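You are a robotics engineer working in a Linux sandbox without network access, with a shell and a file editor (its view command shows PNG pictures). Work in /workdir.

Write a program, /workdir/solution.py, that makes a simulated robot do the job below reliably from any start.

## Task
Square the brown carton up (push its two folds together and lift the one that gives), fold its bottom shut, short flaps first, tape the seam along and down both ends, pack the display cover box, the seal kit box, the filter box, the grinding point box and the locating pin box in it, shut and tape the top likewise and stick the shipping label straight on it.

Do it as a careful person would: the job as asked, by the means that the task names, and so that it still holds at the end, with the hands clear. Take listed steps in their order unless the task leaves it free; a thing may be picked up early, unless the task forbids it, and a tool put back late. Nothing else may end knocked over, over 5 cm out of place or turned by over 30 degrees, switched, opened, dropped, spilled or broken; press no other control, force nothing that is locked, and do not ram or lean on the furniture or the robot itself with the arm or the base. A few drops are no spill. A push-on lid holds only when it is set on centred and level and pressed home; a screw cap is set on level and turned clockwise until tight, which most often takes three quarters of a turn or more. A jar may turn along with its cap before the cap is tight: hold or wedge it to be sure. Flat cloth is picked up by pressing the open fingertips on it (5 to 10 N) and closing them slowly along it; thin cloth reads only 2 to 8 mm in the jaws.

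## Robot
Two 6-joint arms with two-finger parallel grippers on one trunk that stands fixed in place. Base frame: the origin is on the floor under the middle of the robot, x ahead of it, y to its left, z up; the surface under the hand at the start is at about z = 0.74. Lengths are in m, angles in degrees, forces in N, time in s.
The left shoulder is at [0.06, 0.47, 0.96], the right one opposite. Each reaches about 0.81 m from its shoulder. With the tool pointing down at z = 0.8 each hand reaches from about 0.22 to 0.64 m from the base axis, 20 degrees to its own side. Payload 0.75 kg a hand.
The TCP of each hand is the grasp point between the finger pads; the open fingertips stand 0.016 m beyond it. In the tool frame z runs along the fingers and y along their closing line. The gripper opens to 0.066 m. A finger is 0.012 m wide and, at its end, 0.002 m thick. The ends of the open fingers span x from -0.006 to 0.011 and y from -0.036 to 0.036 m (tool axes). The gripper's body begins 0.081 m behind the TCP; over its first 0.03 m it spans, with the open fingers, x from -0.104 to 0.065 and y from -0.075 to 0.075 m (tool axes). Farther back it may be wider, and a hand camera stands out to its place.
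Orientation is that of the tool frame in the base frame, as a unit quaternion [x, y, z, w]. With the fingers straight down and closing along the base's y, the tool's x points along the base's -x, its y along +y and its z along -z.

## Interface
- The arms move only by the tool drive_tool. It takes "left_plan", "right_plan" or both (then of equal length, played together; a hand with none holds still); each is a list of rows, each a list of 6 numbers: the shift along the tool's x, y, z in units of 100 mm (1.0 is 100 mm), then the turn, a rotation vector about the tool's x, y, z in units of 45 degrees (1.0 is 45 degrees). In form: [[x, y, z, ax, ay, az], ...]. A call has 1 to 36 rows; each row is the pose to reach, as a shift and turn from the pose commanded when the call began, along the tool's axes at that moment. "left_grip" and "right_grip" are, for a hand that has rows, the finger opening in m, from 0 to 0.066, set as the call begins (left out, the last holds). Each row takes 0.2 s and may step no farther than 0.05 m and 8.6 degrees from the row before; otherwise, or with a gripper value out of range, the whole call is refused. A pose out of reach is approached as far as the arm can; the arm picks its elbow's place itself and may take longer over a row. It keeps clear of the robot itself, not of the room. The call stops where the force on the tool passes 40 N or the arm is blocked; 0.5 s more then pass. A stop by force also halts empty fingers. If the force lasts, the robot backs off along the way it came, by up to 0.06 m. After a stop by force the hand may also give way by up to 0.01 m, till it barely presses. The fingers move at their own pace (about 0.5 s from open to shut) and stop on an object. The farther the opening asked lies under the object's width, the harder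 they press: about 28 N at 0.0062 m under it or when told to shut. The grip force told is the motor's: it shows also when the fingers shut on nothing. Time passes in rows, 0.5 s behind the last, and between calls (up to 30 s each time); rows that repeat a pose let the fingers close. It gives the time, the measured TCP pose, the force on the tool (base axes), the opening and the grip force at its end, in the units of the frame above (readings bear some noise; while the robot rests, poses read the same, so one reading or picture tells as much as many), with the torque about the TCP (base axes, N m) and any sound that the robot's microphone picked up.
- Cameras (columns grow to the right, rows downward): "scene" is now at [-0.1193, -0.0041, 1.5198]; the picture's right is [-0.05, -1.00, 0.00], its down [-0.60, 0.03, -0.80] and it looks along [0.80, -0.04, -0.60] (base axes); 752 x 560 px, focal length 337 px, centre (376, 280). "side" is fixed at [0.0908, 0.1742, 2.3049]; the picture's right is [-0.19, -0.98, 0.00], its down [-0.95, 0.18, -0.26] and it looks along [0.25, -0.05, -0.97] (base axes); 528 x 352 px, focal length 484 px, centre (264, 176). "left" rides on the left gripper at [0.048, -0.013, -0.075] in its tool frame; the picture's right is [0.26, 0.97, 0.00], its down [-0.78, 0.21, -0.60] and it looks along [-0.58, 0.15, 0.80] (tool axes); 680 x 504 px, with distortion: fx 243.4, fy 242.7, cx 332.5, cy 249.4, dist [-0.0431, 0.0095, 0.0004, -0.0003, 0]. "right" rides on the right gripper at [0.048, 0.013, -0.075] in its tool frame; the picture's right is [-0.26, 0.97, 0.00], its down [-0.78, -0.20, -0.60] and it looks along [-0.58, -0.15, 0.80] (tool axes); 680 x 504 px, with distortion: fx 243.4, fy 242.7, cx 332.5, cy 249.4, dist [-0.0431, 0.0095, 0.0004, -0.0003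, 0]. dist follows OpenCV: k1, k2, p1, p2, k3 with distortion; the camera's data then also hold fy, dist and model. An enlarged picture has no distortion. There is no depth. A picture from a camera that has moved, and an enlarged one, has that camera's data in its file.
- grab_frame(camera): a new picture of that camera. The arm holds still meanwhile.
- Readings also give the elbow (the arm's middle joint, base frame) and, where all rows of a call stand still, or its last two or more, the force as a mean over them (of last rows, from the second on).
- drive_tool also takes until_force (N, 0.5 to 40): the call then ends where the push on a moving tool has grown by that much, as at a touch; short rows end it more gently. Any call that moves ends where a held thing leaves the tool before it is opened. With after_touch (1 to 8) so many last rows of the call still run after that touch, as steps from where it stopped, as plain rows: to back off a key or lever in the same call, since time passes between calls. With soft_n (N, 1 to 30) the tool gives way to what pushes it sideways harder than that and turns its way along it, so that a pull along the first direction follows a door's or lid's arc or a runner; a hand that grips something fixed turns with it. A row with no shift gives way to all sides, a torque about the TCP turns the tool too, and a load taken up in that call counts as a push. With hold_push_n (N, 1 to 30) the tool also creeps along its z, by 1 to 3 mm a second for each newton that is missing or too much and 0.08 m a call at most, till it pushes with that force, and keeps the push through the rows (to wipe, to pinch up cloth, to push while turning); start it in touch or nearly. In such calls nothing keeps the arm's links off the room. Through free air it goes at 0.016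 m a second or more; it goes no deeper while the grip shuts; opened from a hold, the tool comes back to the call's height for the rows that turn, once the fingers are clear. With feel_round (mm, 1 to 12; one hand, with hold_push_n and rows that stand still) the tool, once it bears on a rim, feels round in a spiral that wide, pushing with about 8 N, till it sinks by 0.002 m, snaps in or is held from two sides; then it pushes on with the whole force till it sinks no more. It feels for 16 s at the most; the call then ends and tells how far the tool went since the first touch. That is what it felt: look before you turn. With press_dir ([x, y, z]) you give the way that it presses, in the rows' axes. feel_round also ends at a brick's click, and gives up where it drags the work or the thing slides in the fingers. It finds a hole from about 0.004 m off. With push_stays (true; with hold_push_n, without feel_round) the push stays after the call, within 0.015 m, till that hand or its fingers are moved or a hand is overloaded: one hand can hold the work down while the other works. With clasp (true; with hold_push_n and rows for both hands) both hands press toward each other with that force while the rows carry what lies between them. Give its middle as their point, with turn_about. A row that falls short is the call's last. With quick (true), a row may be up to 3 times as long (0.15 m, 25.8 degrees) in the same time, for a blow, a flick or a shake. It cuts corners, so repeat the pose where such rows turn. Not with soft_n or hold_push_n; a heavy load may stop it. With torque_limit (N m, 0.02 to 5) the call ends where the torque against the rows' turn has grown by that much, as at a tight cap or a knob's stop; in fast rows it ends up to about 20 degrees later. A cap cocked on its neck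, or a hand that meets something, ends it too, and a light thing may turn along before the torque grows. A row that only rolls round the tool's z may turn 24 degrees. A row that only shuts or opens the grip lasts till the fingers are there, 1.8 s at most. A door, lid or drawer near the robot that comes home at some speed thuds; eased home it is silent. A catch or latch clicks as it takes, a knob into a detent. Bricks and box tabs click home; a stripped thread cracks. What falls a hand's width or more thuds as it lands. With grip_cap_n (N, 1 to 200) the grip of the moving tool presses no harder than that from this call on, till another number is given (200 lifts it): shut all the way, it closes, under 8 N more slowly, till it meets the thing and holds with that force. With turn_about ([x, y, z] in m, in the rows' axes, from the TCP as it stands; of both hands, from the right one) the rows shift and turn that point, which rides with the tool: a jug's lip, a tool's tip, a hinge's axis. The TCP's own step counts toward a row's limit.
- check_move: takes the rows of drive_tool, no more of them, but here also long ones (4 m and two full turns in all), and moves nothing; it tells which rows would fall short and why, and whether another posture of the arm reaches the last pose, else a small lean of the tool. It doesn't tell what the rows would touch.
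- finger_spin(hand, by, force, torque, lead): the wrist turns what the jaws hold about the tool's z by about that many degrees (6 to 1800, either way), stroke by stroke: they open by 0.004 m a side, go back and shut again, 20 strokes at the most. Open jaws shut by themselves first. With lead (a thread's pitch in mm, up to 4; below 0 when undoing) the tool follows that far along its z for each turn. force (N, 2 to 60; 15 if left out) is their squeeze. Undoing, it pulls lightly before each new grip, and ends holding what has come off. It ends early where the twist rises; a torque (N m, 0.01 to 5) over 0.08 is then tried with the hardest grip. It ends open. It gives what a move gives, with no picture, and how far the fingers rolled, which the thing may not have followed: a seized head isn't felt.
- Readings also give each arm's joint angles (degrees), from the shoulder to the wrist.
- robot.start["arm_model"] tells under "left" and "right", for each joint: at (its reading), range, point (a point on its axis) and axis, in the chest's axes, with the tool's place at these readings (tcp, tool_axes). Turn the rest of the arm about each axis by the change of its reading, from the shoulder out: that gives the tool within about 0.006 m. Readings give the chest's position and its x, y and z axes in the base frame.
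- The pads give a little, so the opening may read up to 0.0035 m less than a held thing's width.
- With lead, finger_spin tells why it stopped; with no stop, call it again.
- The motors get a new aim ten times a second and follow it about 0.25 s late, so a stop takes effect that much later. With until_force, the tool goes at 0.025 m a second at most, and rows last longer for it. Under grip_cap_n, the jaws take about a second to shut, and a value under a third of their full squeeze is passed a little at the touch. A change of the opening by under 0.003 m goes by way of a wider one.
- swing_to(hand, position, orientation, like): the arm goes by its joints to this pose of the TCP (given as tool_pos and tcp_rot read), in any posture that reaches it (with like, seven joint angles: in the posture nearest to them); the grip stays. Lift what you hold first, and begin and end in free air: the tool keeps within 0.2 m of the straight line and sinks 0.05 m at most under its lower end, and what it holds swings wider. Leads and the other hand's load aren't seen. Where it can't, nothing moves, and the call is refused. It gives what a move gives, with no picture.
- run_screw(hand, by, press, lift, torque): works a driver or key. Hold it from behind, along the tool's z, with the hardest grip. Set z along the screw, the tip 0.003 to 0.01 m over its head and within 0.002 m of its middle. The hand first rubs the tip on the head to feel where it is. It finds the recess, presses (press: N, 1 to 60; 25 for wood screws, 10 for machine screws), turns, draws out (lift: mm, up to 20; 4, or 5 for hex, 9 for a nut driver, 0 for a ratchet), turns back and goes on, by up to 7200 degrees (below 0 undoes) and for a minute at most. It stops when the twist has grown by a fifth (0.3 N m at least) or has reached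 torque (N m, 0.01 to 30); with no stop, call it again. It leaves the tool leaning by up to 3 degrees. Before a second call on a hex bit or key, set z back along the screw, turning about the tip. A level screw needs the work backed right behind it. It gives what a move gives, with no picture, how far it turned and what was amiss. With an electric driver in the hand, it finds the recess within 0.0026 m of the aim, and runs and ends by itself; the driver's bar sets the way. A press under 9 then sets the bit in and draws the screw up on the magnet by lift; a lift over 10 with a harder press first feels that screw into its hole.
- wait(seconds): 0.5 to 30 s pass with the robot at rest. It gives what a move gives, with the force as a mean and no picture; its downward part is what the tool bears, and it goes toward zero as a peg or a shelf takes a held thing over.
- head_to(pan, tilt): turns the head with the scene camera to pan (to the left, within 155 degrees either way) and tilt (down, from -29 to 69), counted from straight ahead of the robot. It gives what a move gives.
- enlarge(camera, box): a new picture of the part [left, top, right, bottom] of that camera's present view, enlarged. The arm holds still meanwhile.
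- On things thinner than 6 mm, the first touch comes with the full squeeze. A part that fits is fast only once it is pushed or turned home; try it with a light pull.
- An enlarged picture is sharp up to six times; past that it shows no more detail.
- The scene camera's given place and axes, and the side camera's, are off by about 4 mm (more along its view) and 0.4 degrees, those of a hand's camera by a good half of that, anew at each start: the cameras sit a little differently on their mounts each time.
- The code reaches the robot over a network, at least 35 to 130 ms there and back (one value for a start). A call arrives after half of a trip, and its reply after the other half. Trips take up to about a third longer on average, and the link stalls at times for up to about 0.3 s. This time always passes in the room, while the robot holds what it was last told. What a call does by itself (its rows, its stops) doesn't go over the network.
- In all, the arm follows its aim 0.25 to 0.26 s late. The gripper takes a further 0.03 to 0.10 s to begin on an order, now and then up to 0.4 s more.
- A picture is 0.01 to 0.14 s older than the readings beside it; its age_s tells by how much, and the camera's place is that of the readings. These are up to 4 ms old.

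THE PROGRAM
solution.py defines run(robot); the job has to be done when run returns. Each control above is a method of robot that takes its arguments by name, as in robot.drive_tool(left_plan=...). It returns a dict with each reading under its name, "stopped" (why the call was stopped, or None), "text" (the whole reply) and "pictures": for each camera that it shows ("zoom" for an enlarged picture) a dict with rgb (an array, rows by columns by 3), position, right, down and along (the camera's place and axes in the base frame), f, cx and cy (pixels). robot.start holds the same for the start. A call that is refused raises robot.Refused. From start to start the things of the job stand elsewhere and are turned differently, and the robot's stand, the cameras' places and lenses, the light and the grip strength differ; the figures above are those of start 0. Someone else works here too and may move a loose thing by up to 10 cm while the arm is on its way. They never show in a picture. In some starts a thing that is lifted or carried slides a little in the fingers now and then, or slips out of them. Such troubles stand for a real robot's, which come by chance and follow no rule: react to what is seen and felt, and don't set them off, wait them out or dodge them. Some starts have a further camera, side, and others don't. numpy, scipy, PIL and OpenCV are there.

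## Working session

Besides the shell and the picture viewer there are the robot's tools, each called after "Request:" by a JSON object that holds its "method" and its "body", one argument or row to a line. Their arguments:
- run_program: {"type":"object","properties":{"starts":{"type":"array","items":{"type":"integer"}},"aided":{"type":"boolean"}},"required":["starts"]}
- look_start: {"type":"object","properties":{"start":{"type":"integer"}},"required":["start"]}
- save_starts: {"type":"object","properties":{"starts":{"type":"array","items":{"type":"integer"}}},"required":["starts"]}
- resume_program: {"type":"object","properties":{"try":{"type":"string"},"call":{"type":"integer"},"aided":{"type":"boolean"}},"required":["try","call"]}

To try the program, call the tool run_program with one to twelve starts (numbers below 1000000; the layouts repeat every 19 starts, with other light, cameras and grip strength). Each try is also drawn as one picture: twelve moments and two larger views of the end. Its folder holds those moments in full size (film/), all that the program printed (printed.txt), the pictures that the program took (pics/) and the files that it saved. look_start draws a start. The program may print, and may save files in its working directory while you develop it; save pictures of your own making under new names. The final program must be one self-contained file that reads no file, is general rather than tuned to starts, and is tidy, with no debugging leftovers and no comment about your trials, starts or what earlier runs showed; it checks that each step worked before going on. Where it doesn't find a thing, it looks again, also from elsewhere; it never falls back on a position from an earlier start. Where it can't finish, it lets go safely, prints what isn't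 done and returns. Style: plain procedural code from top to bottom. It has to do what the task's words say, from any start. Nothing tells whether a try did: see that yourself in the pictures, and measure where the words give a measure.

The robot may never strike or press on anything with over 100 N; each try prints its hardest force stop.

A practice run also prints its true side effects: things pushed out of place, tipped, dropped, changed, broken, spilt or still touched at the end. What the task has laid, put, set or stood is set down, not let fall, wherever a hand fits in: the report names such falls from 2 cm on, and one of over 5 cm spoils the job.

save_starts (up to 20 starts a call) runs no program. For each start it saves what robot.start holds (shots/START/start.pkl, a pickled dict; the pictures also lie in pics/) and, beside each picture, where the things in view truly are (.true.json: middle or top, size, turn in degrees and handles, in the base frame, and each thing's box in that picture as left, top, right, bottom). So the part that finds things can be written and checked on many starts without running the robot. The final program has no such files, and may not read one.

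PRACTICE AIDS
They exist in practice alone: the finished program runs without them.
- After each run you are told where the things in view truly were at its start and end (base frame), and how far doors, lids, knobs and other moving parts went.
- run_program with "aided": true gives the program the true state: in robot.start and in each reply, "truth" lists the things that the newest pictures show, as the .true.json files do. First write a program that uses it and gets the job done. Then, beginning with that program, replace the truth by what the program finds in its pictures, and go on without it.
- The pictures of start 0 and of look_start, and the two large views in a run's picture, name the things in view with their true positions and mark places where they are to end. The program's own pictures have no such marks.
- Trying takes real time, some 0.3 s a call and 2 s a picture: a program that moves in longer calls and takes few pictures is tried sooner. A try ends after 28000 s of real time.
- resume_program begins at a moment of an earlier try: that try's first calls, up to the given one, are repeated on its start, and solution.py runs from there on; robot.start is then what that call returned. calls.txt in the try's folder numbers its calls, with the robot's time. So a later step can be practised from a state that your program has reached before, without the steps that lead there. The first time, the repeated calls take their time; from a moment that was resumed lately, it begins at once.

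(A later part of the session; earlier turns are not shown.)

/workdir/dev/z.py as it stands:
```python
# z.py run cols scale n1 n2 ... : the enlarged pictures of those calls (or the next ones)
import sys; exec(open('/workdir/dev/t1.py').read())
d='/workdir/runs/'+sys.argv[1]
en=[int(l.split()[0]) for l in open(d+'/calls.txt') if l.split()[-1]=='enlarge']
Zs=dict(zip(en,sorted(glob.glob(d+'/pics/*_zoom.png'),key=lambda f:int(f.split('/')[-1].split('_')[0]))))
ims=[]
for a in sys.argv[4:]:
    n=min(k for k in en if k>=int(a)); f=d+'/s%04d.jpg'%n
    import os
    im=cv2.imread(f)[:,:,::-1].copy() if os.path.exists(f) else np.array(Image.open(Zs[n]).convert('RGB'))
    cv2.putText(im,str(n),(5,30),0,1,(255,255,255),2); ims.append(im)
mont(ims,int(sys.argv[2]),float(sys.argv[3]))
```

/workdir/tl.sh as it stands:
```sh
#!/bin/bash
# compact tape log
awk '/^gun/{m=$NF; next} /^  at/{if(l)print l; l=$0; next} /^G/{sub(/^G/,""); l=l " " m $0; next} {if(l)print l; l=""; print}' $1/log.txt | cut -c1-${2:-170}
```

```bash
cd /workdir; ./tl.sh runs/089_start44 150 | sed -n '/MARK shutting the bottom/,$p' | head -60; grep -H "tape shows" runs/089_*/log.txt | sed 's/runs.089_//; s/.log.txt:tape shows//' | cut -c1-120
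```

```text
MARK shutting the bottom 145 t 204.4
 C=([0.346, -0.106, 0.866], -27.0, 90) Fbf=89.2 bbf=90.3 btf=-2.3 bw=92.2 lbf=90.1 ltf=-0.0 lw=87.8 rbf=90.2
match [-0.0032  0.0012  0.      0.      0.      5.4438] 0.454
hub off [0.008 0.123]
STOP 154 drive_tool stopped in row 4 (right hand): the held thing left the tool; the commanded pose is now the measured one
  SHORT 154 ['stopped in row 4 (right hand): the held thing left the tool; the commanded pose is now the measured one']
MARK gun 156 t 226.4
 0.17 h -148 -2 30 r90 y-0 n-3 | -142 99 80 r93 y-4 n42 | tw0 dr45 0.06 s -148 -2 30 r90 y-0 n-3 | -141 98 80 r94 y-4 n42 | tw0 dr45
  at -145 -27 -> -146 -19 
  at -171 -19 -> -171 -14 
  at -171 100 -> -170 109 
STRIP FAILED
match [  0.3886  -0.0396 -26.6395  -0.9828  89.917   89.9382  89.7347  89.429 ] 0.241
TAPED False
MARK taped 165 t 244.4
match [-0.003   0.0017  0.      0.      0.      5.642 ] 0.452
match [-0.003   0.0017  0.      0.      0.      5.6382] 0.454
hub off [0.008 0.123]
MARK gun 183 t 282.2
 0.4 h -160 -11 21 r87 y-0 n-3 | -144 -8 27 r92 y6 n-4 | tw-2 dr46 0.43 s -156 -9 22 r89 y2 n-4 | -144 -8 27 r92 y6 n-4 | tw1 dr47
  at -145 -27 -> -145 -23  0.41 h -146 -1 -23 r90 y0 n-2 | -134 4 -18 r93 y-0 n-2 | tw1 dr47
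  at -126 -27 -> -109 -30 rip 0.41 h -125 -4 -34 r86 y-1 n-2 | -113 1 -30 r89 y-0 n-1 | tw-3 dr47
  at -126 -27 -> -109 -31  0.41 h -113 -2 -32 r90 y-1 n-1 | -103 1 -27 r93 y1 n-1 | tw-5 dr46
  at -126 -34 -> -109 -37  0.4 h -110 -4 -38 r91 y-0 n-1 | -99 3 -32 r94 y-3 n-1 | tw-5 dr46
  at -126 -40 -> -105 -42  0.4 h -105 -5 -42 r92 y-0 n-2 | -94 2 -37 r94 y-3 n-1 | tw-5 dr46
  at -126 -46 -> -104 -48 rip 0.4 h -104 -4 -48 r92 y-0 n-1 | -92 1 -41 r95 y-1 n-1 | tw-5 dr46
  at -126 -27 -> -101 -30 rip
  at -126 -5 -> -100 -8  0.39 h -100 -4 -8 r92 y-1 n-2 | -89 2 -2 r95 y-1 n-1 | tw-5 dr46
  at -126 -2 -> -112 -4  0.38 h -99 -5 -3 r93 y0 n-3 | -87 5 3 r96 y-3 n-2 | tw-1 dr47
  at -126 13 -> -111 10  0.42 h -109 -2 11 r90 y-1 n-1 | -97 4 16 r93 y-1 n-1 | tw-1 dr47
match [  0.3636  -0.025  -28.3654   1.01    90.1127  89.9929  89.7958  89.2535] 0.195
  at -95 16 -> -113 14  0.43 h -116 4 13 r86 y1 n-1 | -102 10 18 r89 y-1 n-1 | tw-2 dr47 0.41 s -116 4 14 r85 y0 n-1 | -103 10 18 r89 y-2 n-1 | tw-3 d
  at -90 12 -> -110 5  0.42 h -110 8 5 r83 y1 n-1 | -97 8 9 r86 y3 n-1 | tw-3 dr47
  at -70 12 -> -99 6  0.42 h -109 11 6 r70 y1 n-0 | -94 14 8 r74 y-0 n0 | tw-5 dr46
  at -45 12 -> -79 3  0.38 h -92 28 7 r69 y-5 n6 | -76 32 8 r73 y-5 n6 | tw-13 dr42
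  at -92 7 -> -100 9 
   218 heard: snap
  at -92 100 -> -93 99 snap
STRIP FAILED
match [  0.3386  -0.0038 -29.0366  -3.7826  89.9818  90.0178  89.8697  90.3309] 0.089
match [  0.3227  -0.0185 -37.204    3.438   90.0503  89.9941  89.4921  89.2876] 0.211
TAPED False
MARK taped 221 t 322.4
match [-0.003   0.0019  0.      0.      0.      5.5586] 0.452
match [-0.0029  0.0018  0.      0.      0.      5.4585] 0.452
hub off [0.008 0.123]
STOP 238 drive_tool stopped in row 4 (right hand): the held thing left the tool; the commanded pose is now the measured one
  SHORT 238 ['stopped in row 4 (right hand): the held thing left the tool; the commanded pose is now the measured one']
MARK gun 240 t 360.7
 0.17 h -146 -2 30 r90 y-0 n-3 | -141 65 56 r93 y2 n31 | tw0 dr45 0.05 s -146 -2 30 r90 y-0 n-3 | -141 67 58 r93 y-0 n31 | tw0 dr45
  at -145 -27 -> -146 -19 
  at -171 -19 -> -172 -13 
  at -171 100 -> -171 106 
STRIP FAILED
match [  0.3224  -0.019  -37.3858   3.086   90.0316  90.0417  88.9005  89.3499] 0.198
TAPED False
MARK taped 249 t 377.9
match [-0.0024  0.0016  0.      0.      0.      5.3748] 0.456
match [-0.0025  0.0016  0.      0.      0.      5.3743] 0.457
hub off [0.008 0.123]
start41 [0.12 0.11 0.12 0.15 0.16 0.19 0.19 0.2  0.21 0.23 0.25 0.34 0.33]
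start41 [0.13 0.14 0.14 0.15 0.18 0.18 0.21 0.21 0.22 0.24 0.26 0.3  0.31]
start43 [0.01 0.01 0.05 0.09 0.13 0.16 0.17 0.2  0.22 0.25 0.26 0.37 0.35]
start43 [-0.01  0.    0.03  0.06  0.1   0.13  0.15  0.18  0.2   0.24  0.25  0.36  0.33]
start43 [-0.03 -0.03  0.    0.04  0.07  0.11  0.14  0.15  0.18  0.22  0.24  0.37  0.34]
start43 [-0.02 -0.04 -0.03 -0.    0.03  0.06  0.11  0.12  0.17  0.2   0.22  0.36  0.32]
start48 [0.21 0.21 0.22 0.24 0.25 0.27 0.28 0.28 0.29 0.31 0.31 0.37 0.35]
start48 [0.2  0.2  0.23 0.23 0.25 0.25 0.27 0.26 0.28 0.29 0.31 0.35 0.36]
start50 [0.02 0.05 0.1  0.16 0.17 0.2  0.22 0.23 0.25 0.26 0.28 0.33 0.32]
start50 [0.01 0.04 0.1  0.15 0.18 0.2  0.22 0.23 0.24 0.26 0.27 0.32 0.32]
start50 [0.01 0.04 0.08 0.14 0.17 0.2  0.21 0.23 0.24 0.26 0.27 0.33 0.32]
start50 [0.   0.03 0.07 0.13 0.17 0.19 0.21 0.23 0.24 0.26 0.27 0.34 0.31]
start51 [0.16 0.16 0.18 0.21 0.21 0.24 0.24 0.24 0.26 0.26 0.27 0.36 0.33]
start51 [0.18 0.17 0.18 0.19 0.21 0.21 0.24 0.24 0.25 0.27 0.28 0.32 0.33]
start52 [0.18 0.18 0.2  0.21 0.22 0.24 0.26 0.27 0.29 0.3  0.3  0.33 0.33]
start52 [0.18 0.18 0.19 0.19 0.21 0.22 0.25 0.25 0.27 0.29 0.31 0.32 0.32]
start53 [0.15 0.15 0.16 0.19 0.2  0.22 0.22 0.23 0.24 0.25 0.27 0.33 0.32]
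start53 [0.16 0.15 0.18 0.18 0.2  0.21 0.23 0.23 0.24 0.26 0.27 0.31 0.3 ]
start54 [0.16 0.17 0.2  0.21 0.22 0.24 0.25 0.26 0.26 0.27 0.29 0.35 0.35]
start54 [0.16 0.17 0.2  0.2  0.24 0.23 0.24 0.25 0.26 0.27 0.29 0.34 0.35]
start55 [0.17 0.17 0.18 0.19 0.21 0.23 0.25 0.25 0.27 0.29 0.3  0.35 0.34]
start56 [0.08 0.07 0.09 0.11 0.13 0.16 0.17 0.18 0.21 0.23 0.25 0.33 0.32]
start56 [0.09 0.08 0.1  0.1  0.15 0.15 0.17 0.18 0.2  0.24 0.25 0.29 0.28]
```

```bash
cd /workdir; ./tl.sh runs/089_start47 150 | sed -n '/MARK shutting the bottom/,$p' | head -30; echo; ./tl.sh runs/089_start55 150 | sed -n '/MARK shutting the top/,$p' | head -50
```

```text
MARK shutting the bottom 144 t 202.9
 C=([0.349, -0.104, 0.866], -24.0, 90) Fbf=90.3 bbf=90.3 btf=-2.6 bw=92.0 lbf=90.2 ltf=-0.0 lw=88.0 rbf=90.3
match [-0.0022  0.0013  0.      0.      0.      4.976 ] 0.475
hub off [0.004 0.12 ]
STOP 155 drive_tool stopped in row 1 (right hand): the held thing left the tool; the commanded pose is now the measured one
  SHORT 155 ['stopped in row 1 (right hand): the held thing left the tool; the commanded pose is now the measured one']
match [-0.0021  0.0021  0.      0.      0.      6.9947] 0.419
hub off [0.002 0.121]
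MARK gun 168 t 239.1
 0.39 h -123 -30 26 r94 y10 n-6 | -119 -23 33 r96 y7 n-6 | tw-2 dr50 0.45 s -125 -29 26 r94 y10 n-6 | -118 -23 32 r96 y6 n-6 | tw-3 dr50
  at -145 -27 -> -146 -27  0.41 h -145 0 -29 r87 y0 n-2 | -138 0 -21 r89 y2 n-2 | tw-3 dr50
  at -126 -27 -> -106 -27 rip 0.36 h -123 -4 -29 r83 y-0 n-1 | -120 -10 -23 r84 y4 n-3 | tw-7 dr48
  at -126 -27 -> -107 -28  0.4 h -113 -6 -30 r87 y-1 n-2 | -107 -1 -23 r89 y-5 n-2 | tw-8 dr49
  at -126 -34 -> -108 -32  0.4 h -108 -6 -33 r88 y-0 n-2 | -102 -4 -26 r90 y-0 n-2 | tw-8 dr48
  at -126 -40 -> -105 -40  0.4 h -106 -7 -39 r89 y-0 n-2 | -100 -3 -32 r91 y-2 n-2 | tw-8 dr48
  at -126 -46 -> -104 -47 rip 0.4 h -104 -6 -47 r89 y-1 n-2 | -98 -5 -40 r91 y-0 n-2 | tw-8 dr49
  at -126 -27 -> -101 -27 rip
  at -126 -5 -> -99 -4  0.4 h -99 -5 -4 r90 y-0 n-2 | -92 -2 4 r92 y-2 n-2 | tw-8 dr48
  at -126 -2 -> -114 -1  0.4 h -94 -4 1 r92 y2 n-3 | -87 -2 10 r95 y1 n-3 | tw-3 dr49
  at -126 13 -> -112 14  0.41 h -111 -2 14 r87 y-1 n-2 | -104 -2 22 r89 y1 n-2 | tw-3 dr49
match [  0.36    -0.0237 -24.0693   0.8989  90.053   90.1625  89.813   89.1329] 0.219
  at -95 16 -> -107 18  0.4 h -114 2 17 r82 y1 n-2 | -107 2 23 r84 y1 n-3 | tw-4 dr49 0.45 s -116 3 18 r81 y1 n-3 | -107 2 23 r84 y1 n-3 | tw-4 dr50
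  at -90 12 -> -104 4  0.4 h -111 8 4 r78 y1 n-1 | -101 7 8 r81 y2 n-1 | tw-6 dr49
  at -70 12 -> -97 4  0.41 h -107 15 5 r71 y-2 n1 | -96 15 8 r74 y-2 n1 | tw-10 dr48
  at -45 12 -> -73 3  0.34 h -92 31 6 r68 y-8 n7 | -81 33 8 r72 y-8 n7 | tw-21 dr44
  at -92 6 -> -107 10 
   202 heard: snap
  at -92 100 -> -93 100 snap
STRIP FAILED
match [  0.3358  -0.006  -28.6967  -4.824   89.9715  90.0248  89.8755  89.6114] 0.107

MARK shutting the top 386 t 525.6
 C=([0.374, -0.067, 0.793], 158.0, 90) Ftf=89.4 bbf=89.8 btf=90.3 bw=92.6 ltf=91.5 rbf=89.7 rtf=90.4 rw=87.4
match [-0.004   0.0012  0.      0.      0.      5.1886] 0.452
hub off [0.004 0.122]
STOP 397 drive_tool stopped in row 4 (right hand): the force on the tool passed its limit at 40 N (the readings are from after the stop); the commande
  SHORT 397 ['stopped in row 4 (right hand): the force on the tool passed its limit at 40 N (the readings are from after the stop); the commanded pose
MARK gun 398 t 543.9
 0.38 h -158 -11 47 r82 y-1 n-5 | -153 -14 53 r86 y-0 n-5 | tw-2 dr47 0.44 s -155 -13 48 r83 y1 n-5 | -153 -14 53 r86 y1 n-5 | tw-1 dr47
  at -145 -27 -> -147 -6  0.38 h -147 -3 -7 r85 y-1 n-3 | -145 -3 -3 r88 y-1 n-3 | tw-1 dr47
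  at -126 -27 -> -111 -26 rip 0.39 h -129 -4 -29 r82 y-1 n-2 | -128 -4 -25 r85 y-2 n-2 | tw-5 dr47
  at -126 -27 -> -121 -25  0.39 h -127 1 -27 r85 y-1 n-2 | -126 -2 -22 r88 y-0 n-2 | tw-7 dr47
  at -126 -34 -> -123 -34  0.4 h -125 2 -34 r87 y-0 n-2 | -123 4 -29 r90 y-3 n-1 | tw-8 dr47
  at -126 -40 -> -124 -40 rip 0.4 h -124 3 -40 r87 y0 n-1 | -122 1 -36 r90 y3 n-1 | tw-8 dr46
  at -126 -27 -> -121 -27 rip
  at -126 -5 -> -120 -1 rip 0.39 h -121 -1 -2 r88 y1 n-2 | -119 -2 3 r90 y0 n-2 | tw-8 dr46
  at -126 -2 -> -124 5  0.4 h -117 -3 5 r87 y1 n-3 | -115 -7 10 r90 y2 n-3 | tw-6 dr47
  at -126 13 -> -124 20  0.39 h -114 -9 20 r88 y2 n-4 | -110 -8 26 r91 y0 n-4 | tw-2 dr49
match [  0.3853   0.0041 -24.2223   3.4685  89.9975  89.9411  89.407   89.2599] 0.223
  at -95 16 -> -117 25  0.4 h -115 6 24 r83 y1 n-2 | -111 3 29 r87 y4 n-2 | tw-2 dr49 0.42 s -114 7 25 r84 y1 n-2 | -111 3 29 r87 y4 n-2 | tw-2 dr49
  at -90 12 -> -110 13  0.39 h -110 9 13 r79 y1 n-1 | -108 8 17 r82 y-0 n-1 | tw-2 dr49
  at -70 12 -> -98 13  0.37 h -110 10 14 r69 y2 n-2 | -108 7 16 r72 y4 n-2 | tw-4 dr49
  at -45 12 -> -71 10  0.39 h -76 24 12 r71 y-2 n2 | -74 22 14 r74 y-2 n3 | tw-8 dr47
  at -76 12 -> -85 24 
   431 heard: snap
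  at -76 100 -> -77 114 snap
STRIP FAILED
match [  0.3603  -0.0016 -34.5322   2.9996  90.0613  90.0481  90.9281  90.1871] 0.147
match [  0.333    0.0176 -34.4149   3.7789  90.0204  90.0859  90.5613  89.992 ] 0.231
TAPED False
MARK taped 434 t 579.0
match [-0.0038  0.0011  0.      0.      0.      5.5735] 0.45
match [-0.0037  0.0011  0.      0.      0.      5.5733] 0.45
hub off [0.005 0.121]
STOP 452 drive_tool stopped in row 4 (right hand): the force on the tool passed its limit at 40 N (the readings are from after the stop); the commande
  SHORT 452 ['stopped in row 4 (right hand): the force on the tool passed its limit at 40 N (the readings are from after the stop); the commanded pose
MARK gun 453 t 614.2
 0.39 h -158 -11 40 r87 y1 n-6 | -151 -16 47 r91 y3 n-6 | tw-2 dr47 0.42 s -154 -15 42 r88 y3 n-7 | -153 -14 47 r91 y1 n-6 | tw-0 dr48
  at -145 -27 -> -150 -10  0.38 h -149 -8 -10 r88 y-0 n-4 | -146 -8 -6 r91 y-1 n-4 | tw-0 dr48
  at -126 -27 -> -95 -28  0.38 h -96 1 -28 r92 y-0 n-2 | -93 -3 -23 r95 y2 n-1 | tw-1 dr48
  at -126 -27 -> -96 -27  0.37 h -96 1 -28 r92 y-1 n-2 | -93 -1 -22 r95 y-1 n-1 | tw-1 dr48
  at -126 -34 -> -97 -34  0.37 h -97 -0 -33 r92 y-1 n-2 | -95 1 -28 r95 y-3 n-1 | tw-1 dr48
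  at -126 -40 -> -97 -39  0.37 h -97 -1 -38 r92 y-0 n-2 | -95 -0 -33 r95 y-2 n-1 | tw-1 dr48
  at -126 -46 -> -98 -44  0.38 h -98 -1 -44 r92 y-1 n-2 | -95 -1 -39 r95 y-2 n-1 | tw-1 dr48
  at -126 -52 -> -99 -51  0.37 h -99 -2 -51 r92 y-0 n-2 | -95 -5 -45 r95 y1 n-1 | tw-1 dr48
  at -126 -27 -> -96 -27 
  at -126 -5 -> -92 -3  0.38 h -93 -1 -3 r92 y0 n-2 | -90 -1 2 r95 y-1 n-1 | tw-1 dr48
  at -126 -2 -> -111 -0  0.38 h -111 -1 0 r89 y-1 n-2 | -109 -5 5 r92 y-0 n-2 | tw-1 dr48
  at -126 13 -> -116 18  0.38 h -116 -1 17 r88 y-0 n-3 | -113 -5 22 r91 y2 n-2 | tw-1 dr48
match [  0.309    0.032  -33.0465   5.8439  89.9314  89.9607  90.1119  90.2717] 0.099
  at -95 16 -> -91 20  0.39 h -91 -1 20 r88 y-0 n-2 | -87 -4 25 r91 y0 n-2 | tw-1 dr48 0.41 s -89 0 21 r88 y-1 n-2 | -87 -4 25 r91 y0 n-2 | tw-1 dr48
```

```bash
cd /workdir; sed -n '145,160p' runs/089_start44/calls.txt | tr '\n' ';'; echo; grep -E "^calib|^asides" runs/089_start44/log.txt runs/089_start47/log.txt runs/089_start41/log.txt | cut -c1-260; tail -22 runs/089_start41/log.txt | cut -c1-140; tail -22 runs/089_start41/calls.txt | tr '\n' ';'; python3 dev/z.py 089_start44 3 0.55 150 158 159 185 186 242
```

```text
145 204.5 s enlarge;146 205.8 s swing_to;147 205.9 s grab_frame;148 206.1 s enlarge;149 209.8 s swing_to;150 211.9 s drive_tool;151 212.0 s enlarge;152 213.3 s drive_tool;153 219.2 s drive_tool;154 220.5 s drive_tool;155 222.7 s drive_tool;156 226.4 s drive_tool;157 229.2 s drive_tool;158 229.3 s enlarge;159 231.8 s enlarge;160 234.6 s drive_tool;
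runs/089_start44/log.txt:calib 18 {'left': array([-0.9405, -0.5037,  0.3667,  1.3425,  0.1442,  0.    ]), 'right': array([ 1.4846, -0.1925, -0.4695, -2.2483, -1.3152,  0.    ])} [ 0.0018 -0.0018  0.0023  0.5651 -0.3387 -0.6354] [1.7 2.3 4.2 2.6 1.8 0.3 1.5 1.9
runs/089_start44/log.txt:asides [ 0.0001 -0.0004 -0.0001]
runs/089_start44/log.txt:asides [0.0004 0.0004 0.0004]
runs/089_start47/log.txt:calib 18 {'left': array([ 0.0902, -0.0006,  0.193 , -0.2604, -0.2404, -0.    ]), 'right': array([ 0.3801,  0.2229, -0.1767, -0.4817,  0.0034,  0.    ])} [ 0.0019  0.0032 -0.0045  0.0213 -0.0372 -0.0055] [1.9 1.3 3.8 0.9 2.1 0.2 1.1 0.8
runs/089_start47/log.txt:asides [0.0021 0.0027 0.002 ]
runs/089_start47/log.txt:asides [-0.0015 -0.0009 -0.0013]
runs/089_start41/log.txt:calib 18 {'left': array([-0.0358,  0.1562, -0.3231,  0.1702, -0.6026,  0.    ]), 'right': array([-1.4292,  0.0517, -0.2862,  3.4336,  0.2721, -0.    ])} [ 0.0033  0.0027 -0.0037 -0.0697  0.3028 -0.069 ] [1.3 1.7 0.9 0.9 0.5 0.7 1.1 0.4
runs/089_start41/log.txt:asides [0.0007 0.0015 0.001 ]
runs/089_start41/log.txt:asides [-0.0022 -0.0015 -0.0023]
  at 126 -46 -> 124 -42 
gun [-0.0003 -0.0001 -0.0007 -0.0075  0.0706  0.1805] 0.33
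G h 125 -1 -42 r30 y-2 n-1 | 135 2 -49 r33 y-2 n-1 | tw15 dr13
  at 126 -52 -> 125 -49 snap, rip
gun [ 0.0001  0.0002 -0.0003  0.0797 -0.0668  0.1687] 0.34
G h 125 -1 -49 r29 y-2 n-1 | 136 3 -57 r33 y-2 n-1 | tw15 dr13
near wall -0.052 True
  at 126 -52 -> 125 -49 
  at 126 -52 -> 124 -48 
   469 heard: snap
  at 126 -52 -> 127 -48 snap
  at 160 -52 -> 161 -50 
  at 170 50 -> 171 53 
match [  0.3852   0.0103 -22.7561   2.7866  90.0013  90.0367  89.7436  90.0825] 0.303
tape shows [0.13 0.14 0.14 0.15 0.18 0.18 0.21 0.21 0.22 0.24 0.26 0.3  0.31]
TAPED True
MARK taped 474 t 633.4
  SHORT 475 ["right hand out of reach, approached as far as the arm can: row 3 (row 3: the arm can't take that pose from this posture; short
  SHORT 476 ["right hand out of reach, approached as far as the arm can: row 1 (row 1: the arm can't take that pose from this posture; short
gun down r tip [ 0.238 -0.129  1.067] err [0. 0. 0.] rot [0. 0. 0.] F [-2. -5. -5.] w 0.0214 q [ 65. -30. 139. -53.   4.  12.]
   477 heard: thud, thud
Stopped: the tape gun is not to be seen. Not done: taping the top, labelling.
471 630.9 s drive_tool;472 633.4 s drive_tool;473 633.5 s enlarge;474 633.9 s enlarge;475 635.6 s drive_tool;476 636.5 s drive_tool;477 637.5 s drive_tool;478 639.2 s drive_tool;479 641.6 s swing_to;480 641.7 s grab_frame;481 643.0 s head_to;482 643.1 s grab_frame;483 643.2 s grab_frame;484 644.7 s head_to;485 644.8 s grab_frame;486 644.9 s grab_frame;487 646.2 s head_to;488 646.3 s grab_frame;489 647.9 s drive_tool;490 648.6 s drive_tool;491 650.5 s swing_to;492 651.4 s swing_to;
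```

View /tmp/a.png

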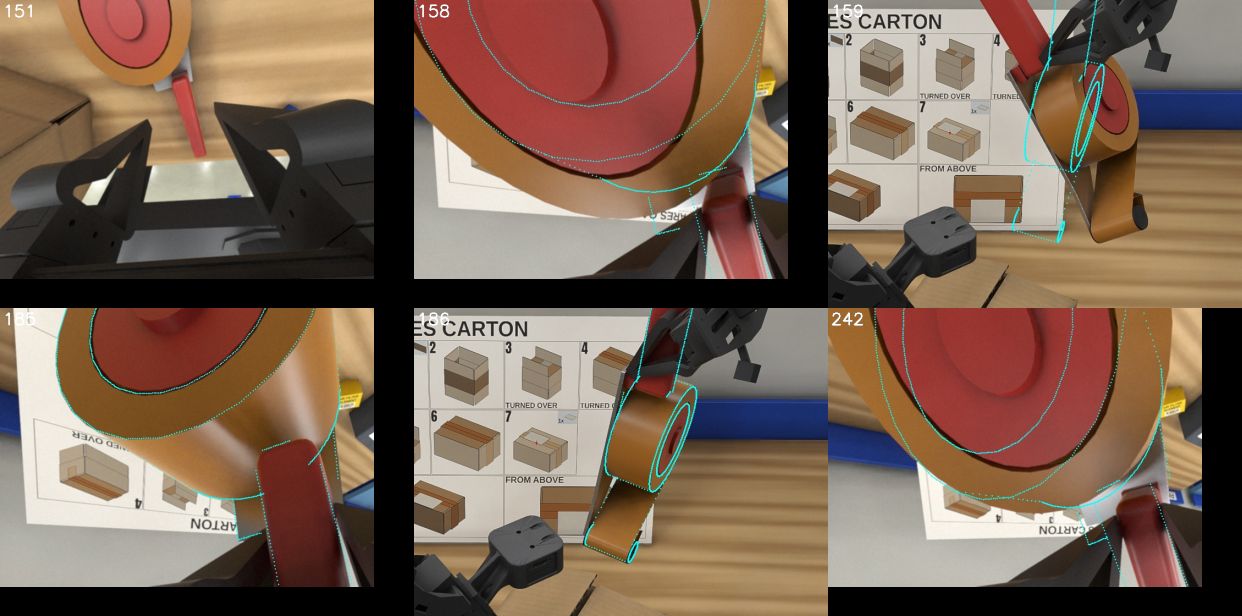

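```bash
cd /workdir; wc -l src/*.py; cat src/a_core.py src/b_dims.py
```

```text
  336 src/a_core.py
    9 src/b_dims.py
  477 src/c_see.py
  118 src/c_things.py
  116 src/d_square.py
  105 src/d_turn.py
  136 src/dbg.py
   94 src/e_flaps.py
  293 src/f_tape.py
  162 src/g_pack.py
   79 src/h_label.py
   78 src/z_run.py
 2003 total
"""Square a flat carton, tape its bottom, pack five boxes, tape its top and label it."""
import cv2
import numpy as np
from scipy import ndimage, optimize
from scipy.spatial.transform import Rotation

X, Y, Z = np.eye(3)
NO_PUSH = np.zeros(3)
HANDS = ("left", "right")
SIDE = {"left": 1.0, "right": -1.0}
TABLE, HIGH = 0.74, 1.02                # nothing on the table reaches up to HIGH
TIP = np.array([0.005, 0, 0.016])        # the fingertips in the tool frame

state = {}


class Trouble(Exception):
    """A step did not work and the job cannot go on."""


# ---------------------------------------------------------------- geometry

def vec(*values):
    return np.array(values, float)


def unit(v):
    return np.asarray(v, float) / np.linalg.norm(v)


def sin(degrees):
    return np.sin(np.radians(degrees))


def cos(degrees):
    return np.cos(np.radians(degrees))


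def heading(v):
    return np.degrees(np.arctan2(v[1], v[0]))


def level(degrees):
    return vec(cos(degrees), sin(degrees), 0)


def wrap(degrees, period=360):
    return (degrees + period / 2) % period - period / 2


def rot(axis, degrees):
    return Rotation.from_rotvec(unit(axis) * np.radians(degrees)).as_matrix()


def angle_between(a, b):
    return np.degrees(Rotation.from_matrix(a.T @ b).magnitude())


def frame(z, y):
    """Tool axes with the fingers along z, closing as nearly along y as can be."""
    z = unit(z)
    y = unit(y - z * (y @ z))
    return np.column_stack([np.cross(y, z), y, z])


def aim(azimuth, pitch, roll=0.0):
    """Tool axes with the fingers toward an azimuth, pitched below the horizontal."""
    return rot(Z, azimuth) @ rot(Y, pitch) @ rot(X, roll) @ rot(Y, 90)


def pose(position, axes, push=NO_PUSH):
    """A TCP pose, with the force that the hand is to exert there."""
    return np.asarray(position, float), axes, np.asarray(push, float)


def tip_at(point, axes, push=NO_PUSH):
    return pose(point - axes @ TIP, axes, push)


def tip_of(target):
    return target[0] + target[1] @ TIP


def shifted(start, shift, push=NO_PUSH):
    return pose(start[0] + shift, start[1], push)


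def turned(start, centre, turn, shift=0.0):
    return pose(centre + shift + turn @ (start[0] - centre), turn @ start[1], turn @ start[2])


def blend(a, b, k):
    turn = Rotation.from_matrix(a[1].T @ b[1]).as_rotvec()
    return a[0] + k * (b[0] - a[0]), a[1] @ Rotation.from_rotvec(k * turn).as_matrix(), a[2] + k * (b[2] - a[2])


# ---------------------------------------------------------------- the arms

SHOULDER = vec(0.06, -0.47, 0.96)
UPPER_ARM, FOREARM, WRIST_TO_TCP = vec(0.0595, 0, 0.3), 0.3, 0.1997
JOINT_LOW, JOINT_HIGH = vec(-175, -104, 2, -175, -105, -175), vec(175, 70, 178, 175, 126, 175)
STIFFNESS = vec(78, 260, 210, 70, 130, 25)          # N m / rad
SAG, SAG_PER_LEVER = vec(0, -0.3, 0.6, 0, 0, 0), vec(0, -2.65, 0, -2.6, -1.8, 0)
FRICTION, FRICTION_PER_LEVER = vec(0.26, 0, 0.42, 0.19, 0.16, 0.3), vec(0, 1.5, 0, 0, 0, 0)
FLANGE = rot(Y, 90)
REACH = 0.575                                       # shoulder to wrist, elbow still bent


def mirror(hand):
    return np.diag([1.0, -SIDE[hand], 1.0])


def forward(hand, q):
    """TCP position and axes for six joint angles, and each joint's place and axis."""
    m = mirror(hand)
    place, axes, joints = SHOULDER, np.eye(3), []
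    links = (0 * X, UPPER_ARM, FOREARM * X, 0 * X, 0 * X, WRIST_TO_TCP * X)
    for axis, angle, link in zip((Z, Y, Y, X, Y, X), q - vec(0, 0, 90, 0, 0, 0), links):
        joints.append((m @ place, -SIDE[hand] * m @ axes @ axis))
        axes = axes @ rot(axis, angle)
        place = place + axes @ link
    return m @ place, m @ axes @ FLANGE @ m, joints


def wrist_reach(hand, target):
    return np.linalg.norm(target[0] - WRIST_TO_TCP * target[1][:, 2] - mirror(hand) @ SHOULDER)


def within_reach(hand, target):
    """The pose, leaned about its fingertips toward the shoulder as far as the arm needs."""
    tip = tip_of(target)
    axis = np.cross(-target[1][:, 2], mirror(hand) @ SHOULDER - tip)
    for lean in range(60):
        leaned = tip_at(tip, rot(axis, lean) @ target[1], target[2])
        if wrist_reach(hand, leaned) < REACH:
            break
    return leaned


def easy_line(hand, point, line):
    """Of a line's two directions, the one that twists the wrist less."""
    return line if np.cross(Z, point - mirror(hand) @ SHOULDER) @ line > 0 else -line


def inverse(hand, target, like=None):
    """Joint angles for a pose; of the two wrist postures the one nearer to like."""
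    m = mirror(hand)
    axes = m @ target[1] @ m
    wrist = m @ target[0] - WRIST_TO_TCP * axes[:, 2] - SHOULDER
    upper = np.linalg.norm(UPPER_ARM)
    span = np.clip(np.linalg.norm(wrist), 0.05, upper + FOREARM - 1e-4)
    rise = np.arctan2(wrist[2], np.hypot(wrist[0], wrist[1]))
    upper_rise = np.degrees(rise + np.arccos((upper ** 2 + span ** 2 - FOREARM ** 2) / (2 * upper * span)))
    fore_rise = np.degrees(rise - np.arccos((FOREARM ** 2 + span ** 2 - upper ** 2) / (2 * FOREARM * span)))
    shoulder = np.degrees(np.arctan2(UPPER_ARM[2], UPPER_ARM[0])) - upper_rise
    w = (rot(Z, heading(wrist)) @ rot(Y, -fore_rise)).T @ axes @ FLANGE.T
    roll, bend, twist = np.degrees([np.arctan2(w[1, 0], -w[2, 0]), np.arccos(np.clip(w[0, 0], -1, 1)),
                                    np.arctan2(w[0, 1], w[0, 2])])
    postures = vec(roll, bend, twist), wrap(vec(roll + 180, -bend, twist + 180))
    flipped = like is not None and abs(wrap(postures[1] - like[3:])).sum() < abs(wrap(postures[0] - like[3:])).sum()
    return np.r_[heading(wrist), shoulder, 90 - fore_rise - shoulder, postures[int(flipped)]]


def torques(joints, point, force):
    return np.array([np.cross(point - place, force) @ axis for place, axis in joints])


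def read_pose(hand):
    readings = state["readings"]
    return pose(readings[hand + "_tool_pos"], Rotation.from_quat(readings[hand + "_tcp_rot"]).as_matrix())


def joint_angles(hand):
    """The readings with the joints' zero errors taken out."""
    like = np.delete(state["readings"][hand + "_joint angles"], 2)
    return inverse(hand, read_pose(hand), like) + state[hand]["zero error"]


def measured(hand):
    return pose(*forward(hand, joint_angles(hand))[:2])


def fingertip(hand):
    return tip_of(measured(hand))


def wanted(hand):
    return state[hand]["want"]


def opening(hand):
    return state["readings"][hand + "_grip_width"]


def felt(hand):
    return np.array(state["readings"][hand + "_force"])


def call(name, **arguments):
    reply = getattr(state["robot"], name)(**arguments)
    state["readings"].update({key: value for key, value in reply.items() if key != "pictures"})
    state["sounds"] += str(reply.get("heard") or "")
    return reply


def wait(seconds):
    call("wait", seconds=seconds)


def forget_command(hand):
    """Take the pose that the hand is in as the commanded one."""
    state[hand].update(want=measured(hand), command=read_pose(hand), goal=joint_angles(hand), way=np.zeros(6), trim=np.zeros(6))


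def begin(robot):
    state.update(robot=robot, readings={key: value for key, value in robot.start.items() if key != "pictures"})
    state.update({"camera error": np.zeros(6), "sounds": ""})
    state["picture size"] = {name: picture["rgb"].shape[1::-1] for name, picture in robot.start["pictures"].items()}
    for hand in HANDS:
        state[hand] = {"load": None, "contact": TIP, "zero error": np.zeros(6), "camera aside": 0.0}
        forget_command(hand)


def command_for(hand, arm, target):
    """The pose to command so that the soft joints come to rest at target; updates arm."""
    q = inverse(hand, target, arm["goal"])
    position, axes, joints = forward(hand, q)
    lever = torques(joints, position, Z)
    goal = q + np.degrees(torques(joints, position + axes @ arm["contact"], target[2]) / STIFFNESS)
    arm["way"] = np.clip(arm["way"] + wrap(goal - arm["goal"]) / 0.15, -1, 1)
    arm["trim"] = arm["trim"] * np.exp(-np.linalg.norm(target[0] - arm["want"][0]) / 0.25)
    q = goal + arm["trim"] - SAG - SAG_PER_LEVER * lever + arm["way"] * (FRICTION + FRICTION_PER_LEVER * abs(lever))
    if arm["load"]:
        weight, centre = arm["load"]
        q = q + np.degrees(torques(joints, position + axes @ centre, weight * Z) / STIFFNESS)
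    arm.update(want=target, goal=goal, command=pose(*forward(hand, q - arm["zero error"])[:2]))


def subdivide(paths, step, turn):
    """Cut paths of equal length into rows that are played together."""
    rows = []
    for i in range(1, len(next(iter(paths.values())))):
        parts = max(max(np.linalg.norm(path[i][0] - path[i - 1][0]) / step,
                        angle_between(path[i][1], path[i - 1][1]) / turn,
                        np.linalg.norm(path[i][2] - path[i - 1][2]) / 6, 1) for path in paths.values())
        for k in np.linspace(0, 1, int(np.ceil(parts - 1e-6)) + 1)[1:]:
            rows.append({hand: blend(path[i - 1], path[i], k) for hand, path in paths.items()})
    return rows


def move(left=None, right=None, step=0.035, turn=7.0, **options):
    """Lead one or both hands through a pose or a list of poses. Returns why it stopped, or None."""
    paths = {hand: [wanted(hand)] + (path if isinstance(path, list) else [path])
             for hand, path in zip(HANDS, (left, right)) if path is not None}
    length = max(map(len, paths.values()))
    paths = {hand: path + path[-1:] * (length - len(path)) for hand, path in paths.items()}
    arms, rows = {hand: state[hand] for hand in paths}, []
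    for targets in subdivide(paths, step, turn):
        before, arms = arms, {hand: dict(arm) for hand, arm in arms.items()}
        for hand in arms:
            command_for(hand, arms[hand], targets[hand])
        commands = subdivide({hand: [before[hand]["command"], arms[hand]["command"]] for hand in arms}, 0.049, 8.5)
        rows += [{hand: dict(arms[hand], command=command[hand]) for hand in arms} for command in commands]
    while rows:
        batch, rows = rows[:36], rows[36:]
        plans = {}
        for hand in paths:
            position, axes, _ = state[hand]["command"]
            plans[hand + "_plan"] = [
                np.r_[axes.T @ (row[hand]["command"][0] - position) / 0.1,
                      Rotation.from_matrix(axes.T @ row[hand]["command"][1]).as_rotvec(degrees=True) / 45].tolist()
                for row in batch]
        reply = call("drive_tool", **plans, **options)
        if reply["stopped"] or "out of reach" in reply["text"]:
            for hand in paths:
                forget_command(hand)
                if not reply["stopped"]:
                    command_for(hand, state[hand], measured(hand))
            return reply["stopped"] or "out of reach"
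        state.update(batch[-1])
    return None


def move_both(poses, **options):
    """Like move, for a list of {hand: pose}."""
    return move(**{hand: [each[hand] for each in poses] for hand in poses[0]}, **options)


def settle(*hands, tolerance=0.002):
    """Take out what is left between the wanted and the measured pose of free hands."""
    off = [hand for hand in hands if np.linalg.norm(measured(hand)[0] - wanted(hand)[0]) > tolerance]
    for hand in off:
        arm = state[hand]
        error = wrap(arm["goal"] - inverse(hand, measured(hand), arm["goal"]))
        arm.update(trim=arm["trim"] + error, way=np.clip(arm["way"] + error / 0.15, -1, 1))
    if off:
        move(**{hand: wanted(hand) for hand in off})


def shift(hand, by, **options):
    return move(**{hand: shifted(wanted(hand), by)}, **options)


def grip(hand, width, **options):
    return move(**{hand: wanted(hand), hand + "_grip": width}, **options)


def swing(hand, target, like=None, detours=2):
    """Go to a pose by the joints; this also makes the commanded pose known exactly."""
    q = inverse(hand, target, like)
    arm = dict(state[hand], goal=q, way=np.sign(q - joint_angles(hand)), trim=np.zeros(6))
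    command_for(hand, arm, target)
    try:
        stopped = call("swing_to", hand=hand, position=arm["command"][0].tolist(), like=np.insert(q, 2, 0).tolist(),
                       orientation=Rotation.from_matrix(arm["command"][1]).as_quat().tolist())["stopped"]
    except state["robot"].Refused as refusal:
        note('REFUSED', refusal, q.round(), target[0])
        if not detours:
            raise Trouble(f"the {hand} arm finds no way")
        halfway = (joint_angles(hand) + q) / 2
        position, axes, _ = forward(hand, halfway)
        swing(hand, within_reach(hand, pose(np.maximum(position, (-1, -1, HIGH)), axes)), halfway, detours - 1)
        return swing(hand, target, like, detours - 1)
    state[hand] = arm
    if stopped:
        forget_command(hand)
    return stopped


def parking(hand):
    return pose(vec(0.36, 0.56 * SIDE[hand], HIGH), frame(-Z, Y))


def park(*hands):
    for hand in hands or HANDS:
        swing(hand, parking(hand))


# ---------------------------------------------------------------- the carton

LENGTH, WIDTH, HEIGHT = 0.227, 0.1575, 0.103        # outside, squared up
LONG_FLAP, SHORT_FLAP, CARD = 0.076, 0.066, 0.0035
WORK_HEADING = -25                      # of the seam while it is taped
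SHUT = (90, 90, 90, 90)
SPREAD = -60                            # where the top's long flaps rest during packing
```

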